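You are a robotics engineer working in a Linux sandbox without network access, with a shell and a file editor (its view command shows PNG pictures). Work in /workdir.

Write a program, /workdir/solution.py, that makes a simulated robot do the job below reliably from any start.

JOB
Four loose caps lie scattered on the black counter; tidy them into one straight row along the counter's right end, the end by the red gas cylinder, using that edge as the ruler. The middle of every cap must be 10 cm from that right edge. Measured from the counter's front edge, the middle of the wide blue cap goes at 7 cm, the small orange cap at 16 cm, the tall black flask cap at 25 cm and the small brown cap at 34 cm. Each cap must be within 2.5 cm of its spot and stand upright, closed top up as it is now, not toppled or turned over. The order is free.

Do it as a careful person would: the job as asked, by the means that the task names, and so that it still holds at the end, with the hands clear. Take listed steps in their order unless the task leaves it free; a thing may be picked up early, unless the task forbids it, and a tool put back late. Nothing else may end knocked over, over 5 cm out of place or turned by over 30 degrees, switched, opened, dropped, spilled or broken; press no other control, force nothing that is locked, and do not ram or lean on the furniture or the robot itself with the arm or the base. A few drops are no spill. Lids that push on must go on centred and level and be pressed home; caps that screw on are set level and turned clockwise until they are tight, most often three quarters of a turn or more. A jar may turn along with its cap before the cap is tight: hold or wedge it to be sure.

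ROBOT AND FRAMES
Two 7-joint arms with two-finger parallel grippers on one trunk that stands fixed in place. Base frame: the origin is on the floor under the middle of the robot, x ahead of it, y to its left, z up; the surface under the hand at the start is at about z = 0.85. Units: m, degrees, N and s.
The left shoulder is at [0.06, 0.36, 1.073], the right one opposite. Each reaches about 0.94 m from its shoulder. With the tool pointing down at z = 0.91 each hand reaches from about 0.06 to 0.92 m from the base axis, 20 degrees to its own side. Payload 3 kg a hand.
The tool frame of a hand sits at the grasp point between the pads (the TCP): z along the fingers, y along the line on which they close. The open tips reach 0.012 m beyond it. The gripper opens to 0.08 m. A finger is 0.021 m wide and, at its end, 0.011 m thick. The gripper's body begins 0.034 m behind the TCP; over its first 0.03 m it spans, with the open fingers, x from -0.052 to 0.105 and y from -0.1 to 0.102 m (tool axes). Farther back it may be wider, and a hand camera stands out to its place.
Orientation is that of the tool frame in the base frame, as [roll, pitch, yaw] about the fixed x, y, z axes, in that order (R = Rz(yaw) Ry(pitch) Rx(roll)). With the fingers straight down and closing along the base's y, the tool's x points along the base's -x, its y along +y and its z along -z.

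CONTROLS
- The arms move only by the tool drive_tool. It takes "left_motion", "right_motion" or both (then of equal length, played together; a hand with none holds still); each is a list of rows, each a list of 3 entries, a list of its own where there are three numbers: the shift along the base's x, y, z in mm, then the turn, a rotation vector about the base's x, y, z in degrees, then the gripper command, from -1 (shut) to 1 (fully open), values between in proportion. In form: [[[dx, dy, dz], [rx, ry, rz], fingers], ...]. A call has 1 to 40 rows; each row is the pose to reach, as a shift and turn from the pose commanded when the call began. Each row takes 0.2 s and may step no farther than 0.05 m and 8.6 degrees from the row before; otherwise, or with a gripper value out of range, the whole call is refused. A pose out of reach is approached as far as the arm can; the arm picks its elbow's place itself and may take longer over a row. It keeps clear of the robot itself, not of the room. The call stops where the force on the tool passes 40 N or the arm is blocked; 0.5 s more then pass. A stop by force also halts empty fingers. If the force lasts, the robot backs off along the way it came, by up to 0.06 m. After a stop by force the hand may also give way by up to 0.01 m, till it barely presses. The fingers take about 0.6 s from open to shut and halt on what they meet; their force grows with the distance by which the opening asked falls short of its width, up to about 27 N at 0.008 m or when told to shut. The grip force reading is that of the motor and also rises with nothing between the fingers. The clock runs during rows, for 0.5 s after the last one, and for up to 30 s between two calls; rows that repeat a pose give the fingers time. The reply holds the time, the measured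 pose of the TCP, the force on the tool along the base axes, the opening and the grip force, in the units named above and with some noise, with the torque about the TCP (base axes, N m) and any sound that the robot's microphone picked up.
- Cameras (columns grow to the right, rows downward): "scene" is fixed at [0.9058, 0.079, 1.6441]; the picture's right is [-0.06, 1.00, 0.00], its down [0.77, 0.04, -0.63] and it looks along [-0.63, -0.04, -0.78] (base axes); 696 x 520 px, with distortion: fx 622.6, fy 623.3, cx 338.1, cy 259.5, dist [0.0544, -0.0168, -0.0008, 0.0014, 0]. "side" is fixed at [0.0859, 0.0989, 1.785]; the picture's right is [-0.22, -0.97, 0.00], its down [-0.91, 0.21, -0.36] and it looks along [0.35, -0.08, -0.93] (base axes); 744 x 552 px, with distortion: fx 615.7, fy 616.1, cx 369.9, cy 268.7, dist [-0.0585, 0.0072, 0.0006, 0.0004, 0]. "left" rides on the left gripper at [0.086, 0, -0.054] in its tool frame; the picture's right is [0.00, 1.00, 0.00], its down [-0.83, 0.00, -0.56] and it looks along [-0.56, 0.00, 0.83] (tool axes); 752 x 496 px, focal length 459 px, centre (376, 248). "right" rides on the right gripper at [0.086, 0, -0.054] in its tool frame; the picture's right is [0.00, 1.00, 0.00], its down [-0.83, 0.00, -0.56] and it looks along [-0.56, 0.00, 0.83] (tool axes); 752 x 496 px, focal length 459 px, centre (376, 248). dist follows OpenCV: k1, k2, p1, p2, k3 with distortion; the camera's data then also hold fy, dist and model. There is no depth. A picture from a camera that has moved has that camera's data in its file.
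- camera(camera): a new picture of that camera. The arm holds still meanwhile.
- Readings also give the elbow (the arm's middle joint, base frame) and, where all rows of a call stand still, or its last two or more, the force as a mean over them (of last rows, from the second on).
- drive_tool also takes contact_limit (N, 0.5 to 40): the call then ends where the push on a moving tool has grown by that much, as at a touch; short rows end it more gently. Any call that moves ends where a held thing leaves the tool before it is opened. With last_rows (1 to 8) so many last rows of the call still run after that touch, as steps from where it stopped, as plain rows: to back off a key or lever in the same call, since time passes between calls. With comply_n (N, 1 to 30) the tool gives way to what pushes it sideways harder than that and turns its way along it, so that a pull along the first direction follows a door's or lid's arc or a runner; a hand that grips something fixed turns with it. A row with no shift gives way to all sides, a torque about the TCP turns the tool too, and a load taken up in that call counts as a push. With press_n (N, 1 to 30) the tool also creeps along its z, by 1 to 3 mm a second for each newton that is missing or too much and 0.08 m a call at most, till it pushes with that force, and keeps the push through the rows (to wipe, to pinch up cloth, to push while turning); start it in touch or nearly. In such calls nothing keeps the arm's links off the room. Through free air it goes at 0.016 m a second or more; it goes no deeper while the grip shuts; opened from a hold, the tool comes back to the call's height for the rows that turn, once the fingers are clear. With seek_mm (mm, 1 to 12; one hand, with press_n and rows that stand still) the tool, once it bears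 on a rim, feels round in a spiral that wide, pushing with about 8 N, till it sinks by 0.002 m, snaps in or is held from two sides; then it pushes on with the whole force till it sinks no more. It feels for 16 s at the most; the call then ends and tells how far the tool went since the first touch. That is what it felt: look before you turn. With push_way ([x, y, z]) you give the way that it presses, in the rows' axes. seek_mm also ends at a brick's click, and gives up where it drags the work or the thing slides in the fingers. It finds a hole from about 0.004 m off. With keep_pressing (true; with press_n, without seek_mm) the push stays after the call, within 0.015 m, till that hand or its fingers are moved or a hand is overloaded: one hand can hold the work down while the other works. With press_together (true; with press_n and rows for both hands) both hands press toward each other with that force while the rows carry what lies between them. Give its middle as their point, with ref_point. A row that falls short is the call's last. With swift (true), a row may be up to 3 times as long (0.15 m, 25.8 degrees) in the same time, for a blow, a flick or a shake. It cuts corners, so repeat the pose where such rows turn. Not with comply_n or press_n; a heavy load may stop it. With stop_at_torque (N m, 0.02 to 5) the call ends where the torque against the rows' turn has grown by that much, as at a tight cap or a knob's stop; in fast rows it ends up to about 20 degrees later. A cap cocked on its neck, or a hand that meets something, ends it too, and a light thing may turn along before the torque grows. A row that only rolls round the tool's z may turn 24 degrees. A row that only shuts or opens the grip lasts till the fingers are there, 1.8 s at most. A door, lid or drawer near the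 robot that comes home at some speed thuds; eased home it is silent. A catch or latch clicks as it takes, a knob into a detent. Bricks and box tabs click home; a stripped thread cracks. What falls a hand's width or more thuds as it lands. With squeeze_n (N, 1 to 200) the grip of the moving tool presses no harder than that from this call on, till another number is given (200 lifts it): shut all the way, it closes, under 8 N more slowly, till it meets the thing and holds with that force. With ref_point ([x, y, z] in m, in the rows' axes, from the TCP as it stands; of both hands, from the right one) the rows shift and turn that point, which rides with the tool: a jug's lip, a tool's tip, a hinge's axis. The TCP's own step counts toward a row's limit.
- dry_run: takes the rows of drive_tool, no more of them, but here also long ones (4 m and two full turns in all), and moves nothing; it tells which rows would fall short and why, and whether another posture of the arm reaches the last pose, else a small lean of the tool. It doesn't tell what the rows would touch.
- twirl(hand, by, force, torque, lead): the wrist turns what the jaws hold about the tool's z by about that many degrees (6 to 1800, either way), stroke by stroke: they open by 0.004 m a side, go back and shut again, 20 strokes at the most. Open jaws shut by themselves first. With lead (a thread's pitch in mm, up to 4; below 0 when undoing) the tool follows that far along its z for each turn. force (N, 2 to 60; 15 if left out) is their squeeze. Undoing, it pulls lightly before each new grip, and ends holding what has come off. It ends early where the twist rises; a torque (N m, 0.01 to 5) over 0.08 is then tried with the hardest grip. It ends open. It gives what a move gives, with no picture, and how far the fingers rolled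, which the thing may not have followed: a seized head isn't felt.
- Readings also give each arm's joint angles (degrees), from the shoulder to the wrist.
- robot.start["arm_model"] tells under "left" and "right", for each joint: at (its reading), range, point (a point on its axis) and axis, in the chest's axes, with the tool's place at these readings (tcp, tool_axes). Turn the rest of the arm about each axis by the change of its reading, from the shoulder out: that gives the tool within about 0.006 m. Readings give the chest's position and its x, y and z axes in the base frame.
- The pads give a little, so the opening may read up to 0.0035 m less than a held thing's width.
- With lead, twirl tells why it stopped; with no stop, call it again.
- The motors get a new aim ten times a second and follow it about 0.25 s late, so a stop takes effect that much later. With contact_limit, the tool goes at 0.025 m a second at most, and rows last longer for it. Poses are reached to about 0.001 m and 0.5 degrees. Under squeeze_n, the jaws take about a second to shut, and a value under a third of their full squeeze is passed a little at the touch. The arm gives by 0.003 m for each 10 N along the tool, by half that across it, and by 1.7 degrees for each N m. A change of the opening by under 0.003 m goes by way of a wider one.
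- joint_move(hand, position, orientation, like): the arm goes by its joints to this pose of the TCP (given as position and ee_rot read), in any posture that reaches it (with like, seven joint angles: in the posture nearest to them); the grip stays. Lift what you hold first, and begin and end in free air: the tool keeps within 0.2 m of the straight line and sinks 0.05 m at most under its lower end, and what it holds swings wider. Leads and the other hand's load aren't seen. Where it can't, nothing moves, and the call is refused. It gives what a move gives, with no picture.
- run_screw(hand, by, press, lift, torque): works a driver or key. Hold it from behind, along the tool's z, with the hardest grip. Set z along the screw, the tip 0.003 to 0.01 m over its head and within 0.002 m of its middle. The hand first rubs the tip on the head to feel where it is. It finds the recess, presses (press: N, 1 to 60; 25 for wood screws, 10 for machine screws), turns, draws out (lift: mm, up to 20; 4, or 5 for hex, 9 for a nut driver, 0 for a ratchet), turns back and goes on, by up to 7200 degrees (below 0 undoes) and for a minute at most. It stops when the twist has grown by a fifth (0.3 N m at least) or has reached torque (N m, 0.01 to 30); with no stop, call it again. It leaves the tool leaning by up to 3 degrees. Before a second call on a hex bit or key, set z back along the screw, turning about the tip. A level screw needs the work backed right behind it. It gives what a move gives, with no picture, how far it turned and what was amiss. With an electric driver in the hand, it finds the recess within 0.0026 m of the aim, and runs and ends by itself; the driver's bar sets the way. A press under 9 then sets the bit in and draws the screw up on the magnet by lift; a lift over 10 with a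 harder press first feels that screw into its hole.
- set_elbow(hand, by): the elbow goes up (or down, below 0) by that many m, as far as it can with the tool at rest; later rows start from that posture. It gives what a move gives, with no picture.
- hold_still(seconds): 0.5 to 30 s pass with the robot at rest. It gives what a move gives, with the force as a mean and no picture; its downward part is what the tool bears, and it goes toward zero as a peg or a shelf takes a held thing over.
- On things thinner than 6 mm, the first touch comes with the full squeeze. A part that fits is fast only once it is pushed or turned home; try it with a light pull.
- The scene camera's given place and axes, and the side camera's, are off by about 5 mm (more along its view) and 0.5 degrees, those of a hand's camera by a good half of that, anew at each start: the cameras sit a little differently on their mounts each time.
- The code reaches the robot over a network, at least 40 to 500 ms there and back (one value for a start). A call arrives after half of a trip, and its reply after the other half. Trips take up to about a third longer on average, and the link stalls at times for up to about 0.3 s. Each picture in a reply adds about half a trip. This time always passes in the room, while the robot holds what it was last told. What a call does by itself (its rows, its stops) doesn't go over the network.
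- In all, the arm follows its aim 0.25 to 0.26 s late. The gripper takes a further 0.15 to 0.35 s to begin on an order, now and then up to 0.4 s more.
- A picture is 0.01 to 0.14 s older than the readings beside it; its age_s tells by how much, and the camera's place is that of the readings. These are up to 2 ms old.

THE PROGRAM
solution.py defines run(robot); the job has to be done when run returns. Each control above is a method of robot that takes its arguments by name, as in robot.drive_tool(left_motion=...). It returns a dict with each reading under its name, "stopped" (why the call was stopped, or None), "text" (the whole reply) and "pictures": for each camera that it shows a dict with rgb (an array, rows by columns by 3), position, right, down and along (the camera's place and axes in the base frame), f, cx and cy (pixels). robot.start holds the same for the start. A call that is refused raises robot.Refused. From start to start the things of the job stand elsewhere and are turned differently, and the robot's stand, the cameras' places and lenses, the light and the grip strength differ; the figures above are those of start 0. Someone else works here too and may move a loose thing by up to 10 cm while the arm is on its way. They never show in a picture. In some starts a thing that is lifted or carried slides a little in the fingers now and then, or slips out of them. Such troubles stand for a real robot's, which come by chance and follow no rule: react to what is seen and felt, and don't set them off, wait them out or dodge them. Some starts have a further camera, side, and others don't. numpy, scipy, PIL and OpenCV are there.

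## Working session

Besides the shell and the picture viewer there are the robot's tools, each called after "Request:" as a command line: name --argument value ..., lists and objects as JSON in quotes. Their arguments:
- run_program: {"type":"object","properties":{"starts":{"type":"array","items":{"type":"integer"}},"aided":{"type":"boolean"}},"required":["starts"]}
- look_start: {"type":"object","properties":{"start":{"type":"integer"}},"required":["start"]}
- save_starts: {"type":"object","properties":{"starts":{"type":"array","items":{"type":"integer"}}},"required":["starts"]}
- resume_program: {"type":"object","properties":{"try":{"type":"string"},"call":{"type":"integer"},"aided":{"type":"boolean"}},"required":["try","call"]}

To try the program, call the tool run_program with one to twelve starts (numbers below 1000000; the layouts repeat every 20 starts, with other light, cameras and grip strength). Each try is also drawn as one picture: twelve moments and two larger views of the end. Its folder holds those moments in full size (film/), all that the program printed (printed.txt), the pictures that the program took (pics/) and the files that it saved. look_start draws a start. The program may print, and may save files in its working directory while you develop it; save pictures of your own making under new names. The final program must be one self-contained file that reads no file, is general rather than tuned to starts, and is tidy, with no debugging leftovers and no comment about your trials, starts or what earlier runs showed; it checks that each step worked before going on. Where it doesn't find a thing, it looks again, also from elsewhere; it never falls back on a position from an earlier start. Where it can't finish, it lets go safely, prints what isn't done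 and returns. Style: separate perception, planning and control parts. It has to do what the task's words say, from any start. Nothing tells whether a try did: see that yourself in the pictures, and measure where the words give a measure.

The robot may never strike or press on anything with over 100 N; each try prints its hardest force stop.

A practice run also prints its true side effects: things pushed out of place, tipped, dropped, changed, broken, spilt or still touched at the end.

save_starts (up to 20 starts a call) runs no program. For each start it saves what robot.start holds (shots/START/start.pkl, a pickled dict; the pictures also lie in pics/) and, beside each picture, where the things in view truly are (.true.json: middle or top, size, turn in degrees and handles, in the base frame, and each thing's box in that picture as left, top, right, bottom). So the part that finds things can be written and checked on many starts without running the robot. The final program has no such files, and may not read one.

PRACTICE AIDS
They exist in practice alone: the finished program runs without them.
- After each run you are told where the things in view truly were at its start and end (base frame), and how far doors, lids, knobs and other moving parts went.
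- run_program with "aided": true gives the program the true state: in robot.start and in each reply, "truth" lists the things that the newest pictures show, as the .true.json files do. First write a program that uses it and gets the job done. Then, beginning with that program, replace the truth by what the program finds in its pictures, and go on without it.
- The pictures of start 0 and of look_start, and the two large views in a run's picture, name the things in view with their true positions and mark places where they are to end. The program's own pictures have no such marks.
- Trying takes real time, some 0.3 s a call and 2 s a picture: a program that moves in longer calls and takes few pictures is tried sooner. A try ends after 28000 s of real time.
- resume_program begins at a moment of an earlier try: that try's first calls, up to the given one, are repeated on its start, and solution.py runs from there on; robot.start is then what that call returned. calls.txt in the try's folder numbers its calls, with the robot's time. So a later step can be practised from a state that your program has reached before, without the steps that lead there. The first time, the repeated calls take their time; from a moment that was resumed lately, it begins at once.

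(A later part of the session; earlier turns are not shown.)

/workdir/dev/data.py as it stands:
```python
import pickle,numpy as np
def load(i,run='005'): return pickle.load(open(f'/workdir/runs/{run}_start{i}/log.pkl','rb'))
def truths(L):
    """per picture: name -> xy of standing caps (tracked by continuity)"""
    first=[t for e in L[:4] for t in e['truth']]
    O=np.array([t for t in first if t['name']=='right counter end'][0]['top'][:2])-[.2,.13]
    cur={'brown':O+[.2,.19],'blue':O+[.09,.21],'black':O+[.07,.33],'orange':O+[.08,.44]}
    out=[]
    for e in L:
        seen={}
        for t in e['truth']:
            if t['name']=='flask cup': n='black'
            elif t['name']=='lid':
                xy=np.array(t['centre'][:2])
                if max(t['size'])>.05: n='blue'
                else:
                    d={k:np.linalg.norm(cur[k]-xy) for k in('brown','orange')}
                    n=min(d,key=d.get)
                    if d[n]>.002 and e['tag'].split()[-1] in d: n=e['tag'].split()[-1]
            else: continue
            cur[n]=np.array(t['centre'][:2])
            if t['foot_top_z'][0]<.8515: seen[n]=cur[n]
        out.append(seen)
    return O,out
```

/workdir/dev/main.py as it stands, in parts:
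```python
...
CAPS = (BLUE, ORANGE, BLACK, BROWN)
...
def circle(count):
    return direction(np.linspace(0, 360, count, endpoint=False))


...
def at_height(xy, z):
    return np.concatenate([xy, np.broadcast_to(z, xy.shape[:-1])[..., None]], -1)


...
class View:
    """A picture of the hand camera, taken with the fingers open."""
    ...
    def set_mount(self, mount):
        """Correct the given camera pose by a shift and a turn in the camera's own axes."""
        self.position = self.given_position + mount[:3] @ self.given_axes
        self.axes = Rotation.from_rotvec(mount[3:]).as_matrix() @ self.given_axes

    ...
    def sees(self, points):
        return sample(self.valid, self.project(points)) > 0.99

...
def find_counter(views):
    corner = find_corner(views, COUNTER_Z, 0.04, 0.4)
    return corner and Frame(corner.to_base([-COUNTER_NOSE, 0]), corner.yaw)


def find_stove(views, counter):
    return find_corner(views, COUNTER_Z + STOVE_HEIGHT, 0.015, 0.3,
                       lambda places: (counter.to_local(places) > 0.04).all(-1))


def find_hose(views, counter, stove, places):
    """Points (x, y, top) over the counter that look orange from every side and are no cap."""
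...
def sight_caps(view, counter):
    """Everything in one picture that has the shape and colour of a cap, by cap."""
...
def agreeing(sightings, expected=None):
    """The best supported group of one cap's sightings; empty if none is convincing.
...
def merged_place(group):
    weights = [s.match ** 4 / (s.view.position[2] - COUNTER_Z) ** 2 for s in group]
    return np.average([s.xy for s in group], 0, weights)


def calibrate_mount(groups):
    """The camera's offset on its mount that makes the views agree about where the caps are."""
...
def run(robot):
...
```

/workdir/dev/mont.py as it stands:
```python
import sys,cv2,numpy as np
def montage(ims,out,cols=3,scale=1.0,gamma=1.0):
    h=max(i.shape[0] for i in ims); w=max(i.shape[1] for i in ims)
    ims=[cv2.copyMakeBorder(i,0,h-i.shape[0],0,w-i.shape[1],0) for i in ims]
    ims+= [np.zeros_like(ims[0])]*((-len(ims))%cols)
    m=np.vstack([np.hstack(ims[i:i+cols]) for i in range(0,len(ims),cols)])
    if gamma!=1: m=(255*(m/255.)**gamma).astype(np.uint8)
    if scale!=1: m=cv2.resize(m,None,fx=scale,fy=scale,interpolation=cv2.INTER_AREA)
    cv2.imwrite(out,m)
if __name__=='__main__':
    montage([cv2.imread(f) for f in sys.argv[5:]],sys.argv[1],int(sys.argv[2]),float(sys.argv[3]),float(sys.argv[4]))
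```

```bash
cd /workdir && cat > dev/tper.py <<'EOF'
import sys,time; sys.path.insert(0,'dev')
from main import *
import data
np.set_printoptions(precision=1,suppress=True,linewidth=200)
for i in map(int,sys.argv[1:]):
    L=data.load(i); O,T=data.truths(L)
    t=time.time()
    views=[View(e['pic'],np.zeros(6)) for e in L[:4]]
    counter=find_counter(views); stove=counter and find_stove(views,counter)
    seen=[sight_caps(v,counter) for v in views]
    groups={cap:agreeing([s for ss in seen for s in ss[cap]]) for cap in CAPS}
    mount=calibrate_mount(groups)
    for v in views: v.set_mount(mount)
    counter=find_counter(views); stove=find_stove(views,counter)
    places={c:merged_place(g) for c,g in groups.items() if g}
    hose=find_hose(views,counter,stove,places)
    print(i,'counter',(counter.origin-O)*1e3,counter.yaw,'stove',(stove.origin-O)*1e3,stove.yaw,'mount',mount*1e3,[len(g) for g in groups.values()],'%.1fs'%(time.time()-t))
    H=np.array(hose); print('  hose',len(H),((H[:,:2]-O).min(0)*1e3,(H[:,:2]-O).max(0)*1e3,H[:,2].max()) if len(H) else '')
    errs=[];miss=[]
    for e,tr in zip(L,T):
        v=View(e['pic'],mount); s=sight_caps(v,counter)
        for c in CAPS:
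            g=agreeing(s[c])
            if g:
                p=merged_place(g)
                if c.name in tr:
                    d=np.linalg.norm(p-tr[c.name])*1e3; errs.append(d)
                    if d>2.5: print('  off',e['tag'],c.name,round(d,1),round(g[0].match,2))
                else: print('  extra',e['tag'],c.name,(p-O)*1e3,round(g[0].match,2))
            elif c.name in tr and v.sees(at_height(tr[c.name]+c.radius*circle(8),.86)).all(): miss.append((e['tag'],c.name,[round(x.match,2) for x in s[c]]))
    print('  n',len(errs),'mean %.2f max %.2f'%(np.mean(errs),max(errs)),'miss',miss)
EOF
(python3 dev/tper.py 0 1 2 3 4 5 > /tmp/a.txt 2>&1 & python3 dev/tper.py 6 7 8 9 10 11 > /tmp/b.txt 2>&1; wait); cat /tmp/a.txt /tmp/b.txt
```

```text
0 counter [1. 0.] 0.0 stove [187.1 281.9] -2.0 mount [ 0.2 -1.1 -2.9 -1.2 -3.4  2.7] [4, 3, 3, 4] 28.1s
  hose 5 (array([450., 110.]), array([470., 150.]), np.float64(0.885))
  off close blue black 2.6 0.76
  n 32 mean 0.85 max 2.63 miss [('survey', 'black', [np.float64(0.6)]), ('survey', 'black', []), ('survey', 'black', [np.float64(0.61)]), ('close blue', 'orange', []), ('around black', 'black', [])]
1 counter [-1.  0.] 0.0 stove [185.3 282.5] -2.25 mount [-2.6 -1.6 -2.   1.5 -3.5  0.5] [4, 3, 3, 4] 25.0s
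  hose 0 
  off around orange orange 2.5 0.92
  n 31 mean 0.82 max 2.50 miss [('survey', 'black', [np.float64(0.51)]), ('survey', 'black', [np.float64(0.68), np.float64(0.51)]), ('around black', 'black', [])]
2 counter [1. 0.] 0.0 stove [187.5 279.6] -1.5 mount [ 3.1  0.5  3.  -0.4  1.9  1.3] [4, 3, 4, 4] 24.8s
  hose 0 
  off around orange orange 4.2 0.71
  n 32 mean 1.40 max 4.17 miss [('survey', 'black', [np.float64(0.61)]), ('around black', 'black', []), ('after black', 'brown', [np.float64(0.61)]), ('held orange', 'black', []), ('after orange', 'brown', [])]
3 counter [1. 0.] 0.0 stove [187.6 279.3] -1.25 mount [-0.4  0.8 -1.7 -0.4 -0.4 -1. ] [4, 3, 4, 4] 31.0s
  hose 0 
  off close blue black 4.3 0.75
  n 30 mean 1.33 max 4.29 miss [('survey', 'black', [np.float64(0.59)]), ('survey', 'black', [np.float64(0.65)]), ('survey', 'black', [np.float64(0.67)]), ('survey', 'black', [np.float64(0.64)]), ('around blue', 'blue', []), ('around black', 'black', []), ('held orange', 'black', []), ('after orange', 'brown', [])]
4 counter [-1.  0.] 0.0 stove [188.5 280.2] -1.25 mount [ 0.9  0.6  0.6  0.6 -1.3  4.4] [4, 4, 4, 3] 35.1s
  hose 0 
  off close blue black 3.5 0.76
  off around orange orange 4.1 0.78
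  n 30 mean 1.45 max 4.07 miss [('survey', 'black', [np.float64(0.67)]), ('survey', 'black', [np.float64(0.66), np.float64(0.54)]), ('around brown', 'brown', []), ('around black', 'black', [])]
5 counter [-1.  0.] 0.0 stove [185.3 280.5] -2.25 mount [-1.5  3.2 -1.  -2.5  1.   0.7] [4, 3, 4, 4] 30.3s
  hose 0 
  off close blue black 3.9 0.8
  off around orange orange 3.0 0.83
  n 33 mean 1.31 max 3.87 miss [('survey', 'black', [np.float64(0.66)]), ('close blue', 'orange', []), ('around black', 'black', []), ('held orange', 'black', []), ('after orange', 'brown', [])]
6 counter [1. 0.] 0.0 stove [187.6 279.1] -1.0 mount [-0.7  1.6  2.3  1.3  3.   4.6] [4, 3, 4, 4] 27.5s
  hose 0 
  off survey black 4.2 0.79
  off close blue black 4.3 0.77
  n 32 mean 0.85 max 4.29 miss [('survey', 'brown', [np.float64(0.64)]), ('around brown', 'brown', [np.float64(0.62)]), ('around black', 'black', []), ('held orange', 'black', []), ('after orange', 'brown', [])]
7 counter [1. 0.] 0.0 stove [187.1 282.2] -2.0 mount [-2.9  0.8 -0.5  1.6  2.7  1. ] [4, 3, 3, 4] 24.3s
  hose 0 
  off close blue black 3.4 0.78
  n 31 mean 1.18 max 3.41 miss [('survey', 'black', [np.float64(0.6)]), ('around black', 'black', []), ('around orange', 'orange', [np.float64(0.63)]), ('held orange', 'black', []), ('after orange', 'brown', [])]
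8 counter [1. 0.] 0.0 stove [186.9 279.9] -1.75 mount [ 0.5 -1.5  3.1 -8.2  2.4 -0.7] [4, 3, 3, 4] 24.5s
  hose 0 
  off after orange black 2.6 0.74
  n 27 mean 0.87 max 2.59 miss [('survey', 'black', [np.float64(0.56)]), ('survey', 'black', []), ('survey', 'black', [np.float64(0.61)]), ('close blue', 'black', [np.float64(0.65)]), ('around black', 'black', []), ('around orange', 'orange', []), ('after orange', 'brown', []), ('final', 'black', [np.float64(0.68)])]
9 counter [ 4.  -0.2] 0.5 stove [188.5 279.3] -1.25 mount [ 0.   0.8  3.7 -1.2 -2.2  2.8] [4, 4, 4, 4] 33.7s
  hose 0 
  n 31 mean 1.30 max 2.05 miss [('survey', 'black', [np.float64(0.64)]), ('survey', 'black', [np.float64(0.61)]), ('around brown', 'brown', []), ('around black', 'black', []), ('around orange', 'orange', []), ('after orange', 'brown', [])]
10 counter [1. 2.] 0.0 stove [186.8 280.2] -1.0 mount [ 0.2 -0.8  0.2 -6.4  6.6  9.1] [4, 4, 4, 3] 35.6s
  hose 0 
  n 28 mean 1.12 max 2.12 miss [('survey', 'black', [np.float64(0.68), np.float64(0.52)]), ('survey', 'black', [np.float64(0.64)]), ('survey', 'black', [np.float64(0.66)]), ('around brown', 'brown', []), ('close blue', 'black', [np.float64(0.66)]), ('around black', 'black', []), ('around orange', 'orange', [np.float64(0.63)]), ('held orange', 'black', []), ('after orange', 'brown', [])]
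11 counter [1. 2.] 0.0 stove [188.5 280.2] -1.25 mount [ 0.5  2.9 -0.9 -5.8 -3.4  0.7] [4, 4, 4, 3] 32.8s
  hose 0 
  off survey black 5.6 0.69
  off held black brown 3.2 0.72
  off after black brown 2.6 0.82
  off around orange orange 3.6 0.9
  n 29 mean 1.76 max 5.63 miss [('survey', 'black', [np.float64(0.63)]), ('survey', 'black', [np.float64(0.62)]), ('around brown', 'brown', [np.float64(0.67)]), ('close blue', 'orange', []), ('around blue', 'blue', []), ('around black', 'black', []), ('held black', 'black', [np.float64(0.66)]), ('final', 'black', [np.float64(0.65)]), ('final', 'brown', [np.float64(0.67)])]
```

```bash
cd /workdir && cat > /tmp/p.py <<'EOF'
import sys,time; sys.path.insert(0,'dev')
from main import *
import data, cProfile, pstats
from mont import montage
L=data.load(3); O,T=data.truths(L)
def f():
    views=[View(e['pic'],np.zeros(6)) for e in L[:4]]
    counter=find_counter(views); stove=counter and find_stove(views,counter)
    seen=[sight_caps(v,counter) for v in views]
cProfile.run('f()','/tmp/prof'); pstats.Stats('/tmp/prof').sort_stats('cumtime').print_stats(14)
montage([e['pic']['rgb'][...,::-1].copy() for e in L[:4]],'/tmp/m.png',2,1.0,0.7)
EOF
python3 /tmp/p.py | tail -22
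```

```text
         252034 function calls in 12.970 seconds

   Ordered by: cumulative time
   List reduced from 214 to 14 due to restriction <14>

   ncalls  tottime  percall  cumtime  percall filename:lineno(function)
        1    0.000    0.000   12.970   12.970 {built-in method builtins.exec}
        1    0.005    0.005   12.970   12.970 <string>:1(<module>)
        1    0.002    0.002   12.965   12.965 /tmp/p.py:6(f)
        2    0.075    0.037    7.280    3.640 /workdir/dev/main.py:207(find_corner)
        4    0.038    0.010    6.492    1.623 {built-in method builtins.max}
      116    1.771    0.015    6.453    0.056 /workdir/dev/main.py:223(best_at)
        4    0.006    0.001    5.624    1.406 /workdir/dev/main.py:358(sight_caps)
        1    0.000    0.000    4.308    4.308 /workdir/dev/main.py:244(find_stove)
       12    0.905    0.075    3.516    0.293 /workdir/dev/main.py:291(likely_places)
        1    0.000    0.000    2.972    2.972 /workdir/dev/main.py:239(find_counter)
     1656    0.055    0.000    2.350    0.001 /workdir/dev/main.py:135(sample)
       96    0.419    0.004    2.032    0.021 /workdir/dev/main.py:320(fit_cap)
      878    1.687    0.002    1.687    0.002 /workdir/dev/main.py:170(project)
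     1656    1.429    0.001    1.429    0.001 {remap}
```

View /tmp/m.png

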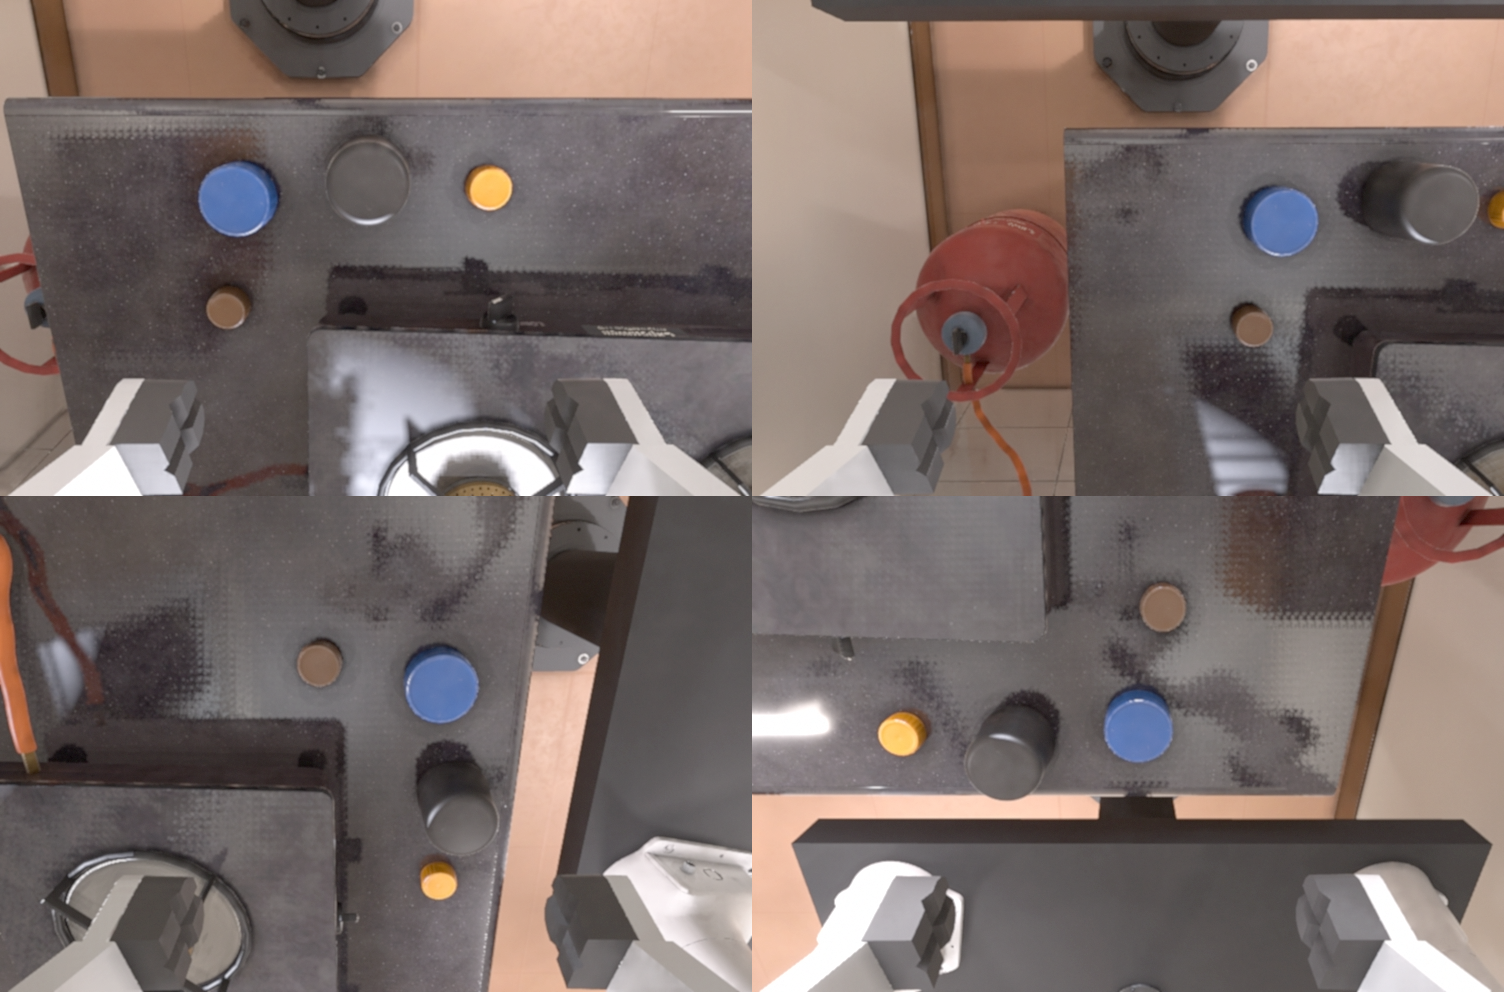

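```bash
cd /workdir && cat dev/main.py dev/wrap.py > solution.py && python3 -c "import solution"
```

```text
(no output)
```

Request:
run_program --starts '[0,1]' --aided true

```text
start 0: the program ran to its end; ended at 262 s after 96 calls; force stops 0; side effects: none; picture: runs/006_start0/film.png
truly, at the start (base frame, m): lid middle [0.45, 0.04, 0.859], turned -90.0 degrees; right counter end top [0.45, -0.02, 0.85], turned -90.0 degrees; flask cup middle [0.32, 0.18, 0.883], turned -90.0 degrees; lid middle [0.33, 0.29, 0.859], turned -90.0 degrees; lid middle [0.34, 0.06, 0.863], turned -90.0 degrees; right pan support middle [0.615, 0.279, 0.953], turned -92.0 degrees; right burner knob middle [0.437, 0.297, 0.906], turned to 0.0 degrees (shut 0.0, open 165.0); gas stove middle [0.609, 0.406, 0.906], turned -92.0 degrees; left pan support middle [0.623, 0.549, 0.953], turned -92.0 degrees; gas hose middle [0.729, -0.189, 0.743]
truly, at the end (base frame, m): lid middle [0.592, -0.05, 0.859], turned -110.0 degrees; right counter end top [0.45, -0.02, 0.85], turned -90.0 degrees; flask cup middle [0.502, -0.051, 0.883], turned -90.0 degrees; lid middle [0.411, -0.051, 0.859], turned -90.0 degrees; lid middle [0.323, -0.049, 0.863], turned -90.0 degrees; right burner knob middle [0.437, 0.297, 0.906], turned to 0.0 degrees (shut 0.0, open 165.0); right pan support middle [0.615, 0.279, 0.953], turned -92.0 degrees
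truly, parts that move: right burner knob turns from 0 (shut) to 165 (open) degrees: 0 at the start, 0 to 0 on the way, 0 at the end; left burner knob turns from 0 (shut) to 165 (open) degrees: 0 at the start, 0 to 0 on the way, 0 at the end; right pantry cupboard door turns from 0 (shut) to 108 (open) degrees: 0 at the start, 0 to 0 on the way, 0 at the end; gas regulator switch turns from 0 (shut) to 90 (open) degrees: 90 at the start, 90 to 90 on the way, 90 at the end
done: all four caps stand in the row

start 1: the program ran to its end; ended at 261 s after 96 calls; force stops 0; side effects: none; picture: runs/006_start1/film.png
truly, at the start (base frame, m): lid middle [0.5, 0.04, 0.859], turned -90.0 degrees; right counter end top [0.5, -0.02, 0.85], turned -90.0 degrees; flask cup middle [0.37, 0.18, 0.883], turned -90.0 degrees; lid middle [0.38, 0.29, 0.859], turned -90.0 degrees; lid middle [0.39, 0.06, 0.863], turned -90.0 degrees; right burner knob middle [0.487, 0.297, 0.906], turned to 0.0 degrees (shut 0.0, open 165.0); right pan support middle [0.665, 0.279, 0.953], turned -92.0 degrees; gas stove middle [0.659, 0.406, 0.906], turned -92.0 degrees; left burner knob middle [0.495, 0.566, 0.906], turned to 0.0 degrees (shut 0.0, open 165.0); left pan support middle [0.673, 0.549, 0.953], turned -92.0 degrees; gas hose middle [0.779, -0.189, 0.743]
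truly, at the end (base frame, m): lid middle [0.639, -0.05, 0.859], turned -100.0 degrees; right counter end top [0.5, -0.02, 0.85], turned -90.0 degrees; flask cup middle [0.548, -0.05, 0.883], turned -90.0 degrees; lid middle [0.459, -0.05, 0.859], turned -90.0 degrees; lid middle [0.369, -0.05, 0.863], turned -91.0 degrees; right burner knob middle [0.487, 0.297, 0.906], turned to 0.0 degrees (shut 0.0, open 165.0); right pan support middle [0.665, 0.279, 0.953], turned -92.0 degrees; left burner knob middle [0.495, 0.566, 0.906], turned to 0.0 degrees (shut 0.0, open 165.0)
truly, parts that move: right burner knob turns from 0 (shut) to 165 (open) degrees: 0 at the start, 0 to 0 on the way, 0 at the end; left burner knob turns from 0 (shut) to 165 (open) degrees: 0 at the start, 0 to 0 on the way, 0 at the end; gas regulator switch turns from 0 (shut) to 90 (open) degrees: 90 at the start, 90 to 90 on the way, 90 at the end
done: all four caps stand in the row
```

```bash
cd /workdir && cut -c1-260 runs/006_start0/trace.txt | grep -v "^hold_still\|^camera" | head -130
```

```text
drive_tool  {} 3.6 [0.6745, -0.1314, 1.0974] [-180.0, 0.0, -180.0] w 0.0802 F [-0.2, 0.1, -0.4] j [16.7, 18.3, 4.3, 90.1, -1.4, 71.6, 21.3] 
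drive_tool 14 {} 7.2 [0.4303, 0.0518, 1.2201] [-179.7, -14.8, 179.7] w 0.0802 F [0.4, -0.1, -0.2] j [29.5, 6.4, 15.7, 87.5, 8.6, 96.9, 45.8] 
# move 0.0s (True, array([ 0.43,  0.05,  1.22,  0.  , 15.  ]), 'err mm', array([0.3, 1.8, 0.1]))
  truth [([0.45, 0.04, 0.859], 0.018, 0), ([0.32, 0.18, 0.883], 0.066, 0), ([0.33, 0.29, 0.859], 0.018, 0), ([0.34, 0.06, 0.863], 0.026, 0)]
drive_tool 19 {} 13.9 [0.5206, -0.0309, 1.2] [179.9, -10.0, -90.0] w 0.0802 F [-0.2, 0.1, -0.7] j [22.6, 5.1, 16.7, 92.4, -9.1, 89.2, -50.1] 
# move 0.0s (True, array([ 0.52, -0.03,  1.2 , 90.  , 10.  ]), 'err mm', array([ 0.6, -0.9,  0. ]))
  truth [([0.45, 0.04, 0.859], 0.018, 0), ([0.32, 0.18, 0.883], 0.066, 0), ([0.33, 0.29, 0.859], 0.018, 0), ([0.34, 0.06, 0.863], 0.026, 0)]
drive_tool 19 {} 20.5 [0.5701, 0.0202, 1.2004] [179.9, -10.0, 0.1] w 0.0802 F [0.4, 0.2, -0.1] j [19.0, 9.1, 21.4, 90.6, -10.2, 73.4, -137.9] 
# move 0.0s (True, array([  0.57,   0.02,   1.2 , 180.  ,  10.  ]), 'err mm', array([0.1, 0.2, 0.4]))
  truth [([0.45, 0.04, 0.859], 0.018, 0), ([0.32, 0.18, 0.883], 0.066, 0), ([0.33, 0.29, 0.859], 0.018, 0), ([0.34, 0.06, 0.863], 0.026, 0)]
drive_tool 18 {} 27.2 [0.4625, -0.0707, 1.2116] [179.9, -14.3, -97.2] w 0.0802 F [0.5, 1.2, -0.3] j [18.9, -5.4, 19.8, 102.4, -8.1, 93.0, -44.1] 
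drive_tool 17 {} 31.5 [0.3703, -0.1496, 1.2205] [-179.9, -18.2, 179.9] w 0.0802 F [0.1, 0.7, 0.5] j [9.2, -23.5, 15.8, 117.8, 13.4, 101.8, 23.7] 
# move 0.0s (True, array([ 0.37, -0.15,  1.22,  0.  , 18.  ]), 'err mm', array([0.3, 0.4, 0.5]))
  truth [([0.45, 0.04, 0.859], 0.018, 0), ([0.32, 0.18, 0.883], 0.066, 0), ([0.33, 0.29, 0.859], 0.018, 0), ([0.34, 0.06, 0.863], 0.026, 0)]
drive_tool 15 {} 37.4 [0.38, 0.2204, 1.1693] [-179.9, -12.1, -150.3] w 0.0802 F [-0.4, 0.6, -1.0] j [37.9, 33.7, 34.5, 59.6, -10.9, 101.1, 38.3] 
# move 0.0s (True, array([ 0.38,  0.22,  1.17, 30.  , 12.  ]), 'err mm', array([ 0. ,  0.4, -0.7]))
  truth [([0.45, 0.04, 0.859], 0.018, 0), ([0.32, 0.18, 0.883], 0.066, 0), ([0.33, 0.29, 0.859], 0.018, 0), ([0.34, 0.06, 0.863], 0.026, 0)]
drive_tool 8 {} 65.2 [0.3825, 0.0986, 1.2198] [179.7, -14.9, -179.9] w 0.0802 F [-0.3, -0.5, 0.8] j [22.0, 7.2, 30.9, 87.8, 8.4, 94.8, 53.0] 
# move 0.0s (True, array([ 0.383,  0.1  ,  1.22 ,  0.   , 15.   ]), 'err mm', array([-0.5, -1.4, -0.2]))
  truth [([0.45, 0.04, 0.859], 0.018, 0), ([0.32, 0.18, 0.883], 0.066, 0), ([0.33, 0.29, 0.859], 0.018, 0), ([0.34, 0.06, 0.863], 0.026, 0)]
# locate_caps 1.9s {'blue': array([0.3403, 0.0601]), 'orange': array([0.3304, 0.29  ]), 'black': array([0.3204, 0.1797]), 'brown': array([0.4499, 0.0402])}
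# survey 25.6s (array([ 1.073 , -1.6298, -3.2591,  0.1002, -0.9445,  2.5358]), Frame(origin=array([ 0.253, -0.15 ]), yaw=np.float64(0.0)), Frame(origin=array([0.6119, 0.411 ]), yaw=np.float64(-2.0)), 35)
dry_run every row is in reach
# choose_step 10.3s ('blue', [[0.34, 0.06, 0.868, 60.0, 0.0], [0.332, 0.005, 0.868, 60.0, 0.0], [0.323, -0.05, 0.868, 60.0, 0.0]], 0.026, np.float64(0.6920881687787321))
drive_tool 14 {} 83.6 [0.3402, 0.0608, 1.0112] [-179.8, 0.0, -119.8] w 0.0802 F [0.4, 0.8, 0.0] j [23.9, -3.6, 32.3, 131.6, 2.1, 51.5, -5.5] 
# move 0.0s (True, array([ 0.3403,  0.0601,  1.01  , 60.    ,  0.    ]), 'err mm', array([-0.1,  0.7,  1.2]))
  truth [([0.45, 0.04, 0.859], 0.018, 0), ([0.32, 0.18, 0.883], 0.066, 0), ([0.33, 0.29, 0.859], 0.018, 0), ([0.34, 0.06, 0.863], 0.026, 0)]
# look_closely 1.3s ('blue', True, array([0.3401, 0.0603]))
drive_tool 3 {} 88.4 [0.3404, 0.0607, 1.0103] [-179.8, 0.0, -119.8] w 0.0802 F [-0.1, 0.2, 0.6] j [23.9, -3.5, 32.3, 131.6, 2.1, 51.3, -5.4] 
# move 0.0s (True, array([ 0.3401,  0.0603,  1.01  , 60.    ,  0.    ]), 'err mm', array([0.3, 0.4, 0.3]))
drive_tool 6 {} 90.5 [0.3398, 0.0599, 0.9511] [-179.8, 0.0, -119.8] w 0.0802 F [-0.1, 0.0, -0.1] j [24.0, 2.9, 32.4, 135.0, -2.6, 42.6, -1.9] 
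# move 0.0s (True, array([ 0.3401,  0.0603,  0.951 , 60.    ,  0.    ]), 'err mm', array([-0.3, -0.4,  0.1]))
# settle_at 0.0s [-0.3 -0.5]
drive_tool 20 {'contact_limit': 6} 96.7 [0.3397, 0.0601, 0.8679] [-179.8, 0.0, -119.8] w 0.0802 F [0.7, 0.0, 0.2] j [26.5, 14.7, 28.7, 136.3, -13.9, 31.5, 6.1] 
drive_tool 1 {} 98.7 [0.3397, 0.06, 0.8678] [-179.8, 0.0, -119.8] w 0.0644 F [0.5, 0.0, -1.6] j [26.5, 14.7, 28.7, 136.3, -13.9, 31.5, 6.1] 
drive_tool 5 {} 100.6 [0.3402, 0.0605, 0.8941] [-179.8, 0.0, -119.8] w 0.0644 F [-0.3, -0.1, -0.9] j [25.2, 10.9, 30.5, 136.2, -10.0, 34.9, 3.4] 
# move 0.0s (True, array([ 0.3401,  0.0603,  0.894 , 60.    ,  0.    ]), 'err mm', array([0.1, 0.2, 0.1]))
drive_tool 7 {} 102.8 [0.3318, 0.005, 0.8936] [-179.8, 0.0, -119.9] w 0.0644 F [0.9, 0.7, -0.3] j [22.0, 2.9, 31.0, 146.0, -3.3, 31.5, -4.4] 
# move 0.0s (True, array([ 0.3317,  0.005 ,  0.894 , 60.    ,  0.    ]), 'err mm', array([ 0.1, -0. , -0.4]))
drive_tool 7 {} 105.1 [0.323, -0.05, 0.894] [-179.8, 0.0, -119.9] w 0.0644 F [1.2, 0.4, -0.2] j [21.1, -5.1, 29.5, 154.9, 4.7, 29.6, -13.7] 
# move 0.0s (True, array([ 0.323, -0.05 ,  0.894, 60.   ,  0.   ]), 'err mm', array([-0., -0.,  0.]))
drive_tool 13 {'contact_limit': 4} 109.1 [0.3233, -0.0494, 0.8676] [-179.8, 0.0, -119.8] w 0.0644 F [0.5, 0.8, -0.4] j [20.2, 0.2, 29.5, 155.1, -0.8, 24.7, -9.8] stopped in row 13 (right hand): the force on the tool changed by as much as was asked; the
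drive_tool 1 {} 110.7 [0.3234, -0.0494, 0.8675] [-179.8, 0.0, -119.8] w 0.0799 F [-0.2, 0.8, 0.1] j [20.2, 0.2, 29.5, 155.0, -0.8, 24.7, -9.8] 
drive_tool 12 {} 114.0 [0.3226, -0.0512, 1.0094] [179.8, -0.1, -119.9] w 0.0799 F [-0.2, 0.3, -0.3] j [24.0, -22.0, 25.5, 149.3, 12.1, 51.5, -19.9] 
# move 0.0s (True, array([ 0.3233, -0.0494,  1.01  , 60.2   ,  0.    ]), 'err mm', array([-0.7, -1.8, -0.6]))
drive_tool 14 {} 117.7 [0.3822, 0.1005, 1.22] [-179.9, -15.2, 179.6] w 0.0799 F [-0.1, -0.4, -0.2] j [19.5, 8.1, 34.0, 87.0, 7.7, 95.4, 54.1] 
# move 0.0s (True, array([ 0.383,  0.1  ,  1.22 ,  0.   , 15.   ]), 'err mm', array([-0.8,  0.5,  0. ]))
  truth [([0.45, 0.04, 0.859], 0.018, 0), ([0.32, 0.18, 0.883], 0.066, 0), ([0.33, 0.29, 0.859], 0.018, 0), ([0.323, -0.049, 0.863], 0.026, 0)]
# locate_caps 2.0s {'blue': array([ 0.3237, -0.0495]), 'orange': array([0.3308, 0.2899]), 'black': array([0.3207, 0.1795]), 'brown': array([0.4502, 0.0398])}
dry_run every row is in reach
# choose_step 5.2s ('brown', [[0.45, 0.04, 0.865, 50.0, 0.0], [0.522, -0.005, 0.865, 40.0, 0.0], [0.593, -0.05, 0.865, 30.0, 0.0]], 0.025, np.float64(1.4645281102727612))
drive_tool 12 {} 130.4 [0.4496, 0.0386, 1.0092] [179.7, -0.2, -130.2] w 0.0799 F [-0.4, 0.8, 1.7] j [14.6, 6.6, 31.7, 121.0, -4.0, 53.7, -1.4] 
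# move 0.0s (True, array([ 0.4502,  0.0398,  1.01  , 50.    ,  0.    ]), 'err mm', array([-0.6, -1.2, -0.8]))
  truth [([0.45, 0.04, 0.859], 0.018, 0), ([0.32, 0.18, 0.883], 0.066, 0), ([0.33, 0.29, 0.859], 0.018, 0), ([0.323, -0.049, 0.863], 0.026, 0)]
# look_closely 1.4s ('brown', True, array([0.4502, 0.0402]))
drive_tool 3 {} 135.7 [0.4494, 0.0386, 1.0093] [179.7, -0.3, -130.2] w 0.0571 F [-0.2, 0.0, -0.4] j [14.6, 6.6, 31.7, 121.0, -4.0, 53.8, -1.4] 
# move 0.0s (True, array([ 0.4502,  0.0402,  1.01  , 50.    ,  0.    ]), 'err mm', array([-0.8, -1.6, -0.7]))
drive_tool 6 {} 137.8 [0.4493, 0.0401, 0.9509] [179.7, -0.3, -130.2] w 0.0571 F [0.2, -0.5, -0.6] j [15.8, 12.3, 30.5, 123.7, -8.3, 46.2, 1.7] 
# move 0.0s (True, array([ 0.4502,  0.0402,  0.951 , 50.    ,  0.    ]), 'err mm', array([-0.9, -0.1, -0.1]))
drive_tool 2 {} 140.4 [0.4506, 0.0392, 0.9511] [179.7, -0.3, -130.2] w 0.0571 F [0.6, 0.4, -0.9] j [15.7, 12.3, 30.5, 123.7, -8.3, 46.2, 1.5] 
# settle_at 0.0s [ 0.4 -1. ]
drive_tool 21 {'contact_limit': 6} 145.4 [0.4505, 0.0402, 0.866] [179.7, -0.3, -130.2] w 0.0571 F [-0.7, 0.1, -1.5] j [18.9, 22.4, 26.4, 124.9, -16.2, 36.3, 7.0] 
drive_tool 1 {} 147.6 [0.4504, 0.0402, 0.8662] [179.7, -0.3, -130.2] w 0.0385 F [-0.3, 0.6, 0.3] j [18.9, 22.4, 26.4, 124.9, -16.2, 36.3, 7.0] 
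drive_tool 5 {} 149.5 [0.4503, 0.0399, 0.8894] [179.7, -0.3, -130.2] w 0.0385 F [-0.6, -0.5, 0.8] j [17.9, 19.4, 27.7, 124.9, -13.9, 38.9, 5.4] 
# move 0.0s (True, array([ 0.4502,  0.0402,  0.8905, 50.    ,  0.    ]), 'err mm', array([ 0.1, -0.3, -1.1]))
drive_tool 10 {} 152.4 [0.5214, -0.0061, 0.8899] [179.9, -0.1, -139.9] w 0.0385 F [-0.1, 0.2, 0.0] j [14.4, 22.0, 23.4, 120.1, -13.0, 40.4, 6.2] 
# move 0.0s (True, array([ 0.5216, -0.0051,  0.8905, 40.    ,  0.    ]), 'err mm', array([-0.2, -1. , -0.6]))
drive_tool 10 {} 155.3 [0.5926, -0.0502, 0.8902] [179.9, 0.0, -150.3] w 0.0385 F [-0.8, 0.1, 0.7] j [10.4, 26.6, 20.8, 112.4, -13.3, 43.3, 9.2] 
# move 0.0s (True, array([ 0.593 , -0.05  ,  0.8905, 30.    ,  0.    ]), 'err mm', array([-0.4, -0.2, -0.3]))
drive_tool 13 {'contact_limit': 4} 158.8 [0.5926, -0.0498, 0.8659] [179.9, 0.0, -150.3] w 0.0385 F [0.5, -1.0, 2.7] j [11.1, 29.2, 19.8, 112.3, -14.5, 40.8, 10.0] 
drive_tool 1 {} 160.2 [0.5925, -0.0499, 0.8641] [179.9, 0.0, -150.3] w 0.0573 F [-1.4, 0.1, -0.4] j [11.2, 29.3, 19.8, 112.4, -14.5, 40.7, 10.0] 
drive_tool 12 {} 163.5 [0.5928, -0.0502, 1.0102] [179.9, 0.0, -150.3] w 0.0573 F [-0.7, 0.0, -0.7] j [8.7, 16.2, 23.2, 107.9, -7.3, 57.4, 5.3] 
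# move 0.0s (True, array([ 0.593, -0.05 ,  1.01 , 30.   ,  0.   ]), 'err mm', array([-0.2, -0.2,  0.2]))
drive_tool 14 {} 167.2 [0.3827, 0.0996, 1.2202] [180.0, -14.8, -180.0] w 0.0801 F [-0.5, -0.7, -0.5] j [21.7, 7.6, 31.4, 87.4, 7.9, 95.1, 53.4] 
# move 0.0s (True, array([ 0.383,  0.1  ,  1.22 ,  0.   , 15.   ]), 'err mm', array([-0.3, -0.4,  0.2]))
  truth [([0.592, -0.05, 0.859], 0.018, 0), ([0.32, 0.18, 0.883], 0.066, 0), ([0.33, 0.29, 0.859], 0.018, 0), ([0.323, -0.049, 0.863], 0.026, 0)]
# locate_caps 1.9s {'blue': array([ 0.3237, -0.0495]), 'orange': array([0.3307, 0.29  ]), 'black': array([0.3206, 0.1796]), 'brown': array([ 0.5927, -0.0503])}
dry_run every row is in reach
# choose_step 1.4s ('black', [[0.321, 0.18, 0.897, 40.0, 0.0], [0.388, 0.085, 0.897, 40.0, 0.0], [0.503, -0.05, 0.897, 40.0, 0.0]], 0.037000000000000005, np.float64(1.8096580920259424))
drive_tool 10 {} 175.7 [0.3179, 0.179, 1.0088] [179.7, 0.0, -140.2] w 0.0801 F [-0.5, -0.6, 1.3] j [30.0, 14.7, 36.4, 112.4, -10.1, 56.1, 31.4] 
# move 0.0s (True, array([ 0.3206,  0.1796,  1.01  , 40.    ,  0.    ]), 'err mm', array([-2.7, -0.6, -1.2]))
  truth [([0.592, -0.05, 0.859], 0.018, 0), ([0.32, 0.18, 0.883], 0.066, 0), ([0.33, 0.29, 0.859], 0.018, 0), ([0.323, -0.049, 0.863], 0.026, 0)]
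# look_closely 1.1s ('black', True, array([0.3201, 0.1797]))
drive_tool 3 {} 180.3 [0.3191, 0.1791, 1.0089] [179.7, 0.0, -140.2] w 0.0801 F [-0.2, 0.7, -0.1] j [30.0, 14.7, 36.4, 112.3, -10.1, 56.1, 31.3] 
# move 0.0s (True, array([ 0.3201,  0.1797,  1.01  , 40.    ,  0.    ]), 'err mm', array([-1. , -0.6, -1.1]))
drive_tool 6 {} 182.4 [0.3191, 0.1784, 0.951] [179.7, 0.0, -140.2] w 0.0801 F [1.1, 0.5, 0.4] j [31.5, 19.7, 34.5, 115.2, -14.2, 49.2, 33.9] 
# move 0.0s (True, array([ 0.3201,  0.1797,  0.951 , 40.    ,  0.    ]), 'err mm', array([-1. , -1.3,  0. ]))
drive_tool 2 {} 185.1 [0.3201, 0.1801, 0.9513] [179.7, 0.0, -140.2] w 0.0801 F [0.0, 0.4, -0.3] j [31.7, 20.0, 34.4, 114.7, -14.4, 49.4, 34.1] 
# settle_at 0.0s [0.  0.4]
drive_tool 14 {'contact_limit': 6} 188.8 [0.3211, 0.1802, 0.8965] [179.7, 0.0, -140.2] w 0.0801 F [-0.2, 0.6, -0.6] j [32.2, 26.1, 33.3, 115.7, -20.0, 43.7, 37.6] 
drive_tool 1 {} 190.8 [0.3212, 0.1801, 0.8965] [179.7, 0.0, -140.2] w 0.0714 F [0.3, 0.4, -0.4] j [32.2, 26.1, 33.3, 115.8, -20.0, 43.7, 37.6] 
drive_tool 6 {} 192.8 [0.3199, 0.1787, 0.9334] [179.7, 0.0, -140.2] w 0.0714 F [0.5, -0.5, -0.4] j [30.7, 21.9, 35.2, 115.5, -16.6, 47.5, 35.5] 
# move 0.0s (True, array([ 0.3201,  0.1797,  0.934 , 40.    ,  0.    ]), 'err mm', array([-0.2, -1. , -0.6]))
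drive_tool 12 {} 196.1 [0.3873, 0.0842, 0.9348] [179.7, 0.0, -140.2] w 0.0714 F [-0.6, -0.2, -1.0] j [19.7, 13.5, 34.3, 125.8, -10.6, 43.4, 21.2] 
# move 0.0s (True, array([ 0.388,  0.085,  0.934, 40.   ,  0.   ]), 'err mm', array([-0.7, -0.8,  0.8]))
drive_tool 17 {} 200.4 [0.5029, -0.0513, 0.9335] [179.7, 0.0, -140.2] w 0.0714 F [0.2, 0.4, -0.5] j [7.2, 10.9, 27.8, 128.3, -7.1, 42.3, 0.0] 
# move 0.0s (True, array([ 0.503, -0.05 ,  0.934, 40.   ,  0.   ]), 'err mm', array([-0.1, -1.3, -0.5]))
drive_tool 15 {'contact_limit': 4} 204.3 [0.5027, -0.0501, 0.8966] [179.7, 0.0, -140.2] w 0.0714 F [-0.6, -0.2, 2.5] j [8.4, 15.4, 26.3, 129.0, -10.6, 37.6, 2.5] 
drive_tool 1 {} 205.8 [0.5029, -0.0501, 0.8951] [179.7, 0.0, -140.2] w 0.0802 F [-0.2, -0.5, 0.8] j [8.4, 15.5, 26.3, 129.0, -10.7, 37.5, 2.6] 
drive_tool 10 {} 208.7 [0.5029, -0.05, 1.0093] [179.7, 0.0, -140.2] w 0.0802 F [-0.6, -0.1, -0.3] j [6.7, 3.2, 28.5, 124.7, -1.5, 52.5, -3.7] 
# move 0.0s (True, array([ 0.503, -0.05 ,  1.01 , 40.   ,  0.   ]), 'err mm', array([-0.1, -0. , -0.7]))
drive_tool 12 {} 212.0 [0.3834, 0.099, 1.22] [179.9, -14.8, -179.9] w 0.0802 F [-0.8, 0.9, -1.7] j [17.7, 7.9, 35.8, 87.4, 7.4, 95.0, 53.6] 
# move 0.0s (True, array([ 0.383,  0.1  ,  1.22 ,  0.   , 15.   ]), 'err mm', array([ 0.4, -1. ,  0. ]))
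  truth [([0.592, -0.05, 0.859], 0.018, 0), ([0.502, -0.051, 0.883], 0.066, 0), ([0.33, 0.29, 0.859], 0.018, 0), ([0.323, -0.049, 0.863], 0.026, 0)]
# locate_caps 1.8s {'blue': array([ 0.3238, -0.0496]), 'orange': array([0.3309, 0.2899]), 'black': array([ 0.5033, -0.0506]), 'brown': array([ 0.5927, -0.0503])}
dry_run right hand would fall short: row 4, 5, 6, 7 (row 4: joint 7 at its end (1 is at the shoulder); short by 0.01 m and 40.0 degrees; another posture of the arm reaches the last pose)
dry_run every row is in reach
# choose_step 0.6s ('orange', [[0.331, 0.29, 0.868, 40.0, -25.0], [0.372, 0.12, 0.868, 40.0, -25.0], [0.413, -0.05, 0.868, 40.0, -25.0]], 0.025, np.float64(4.3844918414821965))
drive_tool 12 {} 220.3 [0.3302, 0.2883, 1.0096] [179.8, 0.1, -140.3] w 0.0802 F [0.2, 0.2, -0.9] j [37.6, 36.4, 39.2, 83.9, -23.7, 67.9, 40.5] 
# move 0.0s (True, array([ 0.3309,  0.2899,  1.01  , 40.    ,  0.    ]), 'err mm', array([-0.7, -1.6, -0.4]))
  truth [([0.592, -0.05, 0.859], 0.018, 0), ([0.502, -0.051, 0.883], 0.066, 0), ([0.33, 0.29, 0.859], 0.018, 0), ([0.323, -0.049, 0.863], 0.026, 0)]
# look_closely 1.3s ('orange', True, array([0.3307, 0.2903]))
drive_tool 7 {} 225.7 [0.33, 0.289, 1.0097] [179.6, 24.8, -140.3] w 0.0569 F [0.2, 0.5, -0.8] j [38.9, 25.0, 33.0, 104.4, -41.2, 37.9, 56.5] 
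# move 0.0s (True, array([  0.3307,   0.2903,   1.01  ,  40.    , -25.    ]), 'err mm', array([-0.7, -1.3, -0.3]))
drive_tool 6 {} 227.8 [0.3305, 0.2892, 0.9506] [179.6, 24.8, -140.3] w 0.0569 F [-0.7, -0.1, -0.2] j [41.9, 30.0, 28.8, 105.2, -47.3, 33.0, 61.8] 
# move 0.0s (True, array([  0.3307,   0.2903,   0.951 ,  40.    , -25.    ]), 'err mm', array([-0.2, -1.1, -0.4]))
drive_tool 2 {} 230.5 [0.3308, 0.2905, 0.9507] [179.6, 24.8, -140.3] w 0.0569 F [1.9, -0.3, -0.9] j [42.0, 30.1, 28.8, 105.0, -47.3, 33.2, 61.8] 
# settle_at 0.0s [0.1 0.2]
drive_tool 20 {'contact_limit': 6} 235.3 [0.3311, 0.2914, 0.8678] [179.6, 24.8, -140.3] w 0.0569 F [-0.8, -0.1, -0.4] j [45.8, 38.6, 23.3, 103.1, -56.7, 27.6, 70.1] 
drive_tool 1 {} 237.3 [0.3311, 0.2913, 0.8679] [179.6, 24.8, -140.3] w 0.0382 F [-0.5, 1.0, -0.6] j [45.8, 38.6, 23.3, 103.1, -56.7, 27.6, 70.1] 
drive_tool 5 {} 239.2 [0.3311, 0.2905, 0.8933] [179.6, 24.8, -140.3] w 0.0382 F [0.3, -0.5, 0.2] j [44.4, 35.8, 25.2, 104.2, -54.0, 29.2, 67.6] 
# move 0.0s (True, array([  0.3307,   0.2903,   0.8933,  40.    , -25.    ]), 'err mm', array([ 0.4,  0.2, -0. ]))
drive_tool 17 {} 243.5 [0.3714, 0.1204, 0.8924] [179.6, 24.8, -140.3] w 0.0382 F [-0.4, 0.0, 0.2] j [31.7, 17.6, 20.4, 132.6, -58.9, 11.6, 66.4] 
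# move 0.0s (True, array([  0.372 ,   0.12  ,   0.8933,  40.    , -25.    ]), 'err mm', array([-0.6,  0.4, -0.9]))
drive_tool 17 {} 247.8 [0.4125, -0.0501, 0.8936] [179.6, 24.8, -140.3] w 0.0382 F [-0.1, 0.2, -0.7] j [15.6, 5.5, 14.7, 152.2, -58.3, -3.7, 49.1] 
# move 0.0s (True, array([  0.413 ,  -0.05  ,   0.8933,  40.    , -25.    ]), 'err mm', array([-0.5, -0.1,  0.3]))
drive_tool 13 {'contact_limit': 4} 251.5 [0.4119, -0.0499, 0.8675] [179.6, 24.8, -140.3] w 0.0382 F [-0.3, 0.6, 0.0] j [26.0, 11.9, 2.3, 143.6, -93.7, -4.8, 83.1] stopped in row 13 (right hand): the force on the tool changed by as much as was asked; the
drive_tool 1 {} 253.1 [0.4124, -0.0503, 0.8673] [179.9, 25.2, -140.1] w 0.0571 F [-0.5, -0.6, -0.5] j [25.6, 12.1, 2.9, 142.5, -98.5, -4.4, 87.9] 
drive_tool 12 {} 256.6 [0.412, -0.0512, 1.011] [179.9, 24.9, -140.3] w 0.0571 F [-0.5, -0.8, -0.5] j [25.0, -17.3, 18.5, 155.7, 13.5, 16.2, -8.0] 
# move 0.0s (True, array([  0.4119,  -0.0499,   1.01  ,  39.7   , -24.8   ]), 'err mm', array([ 0.1, -1.3,  1. ]))
```

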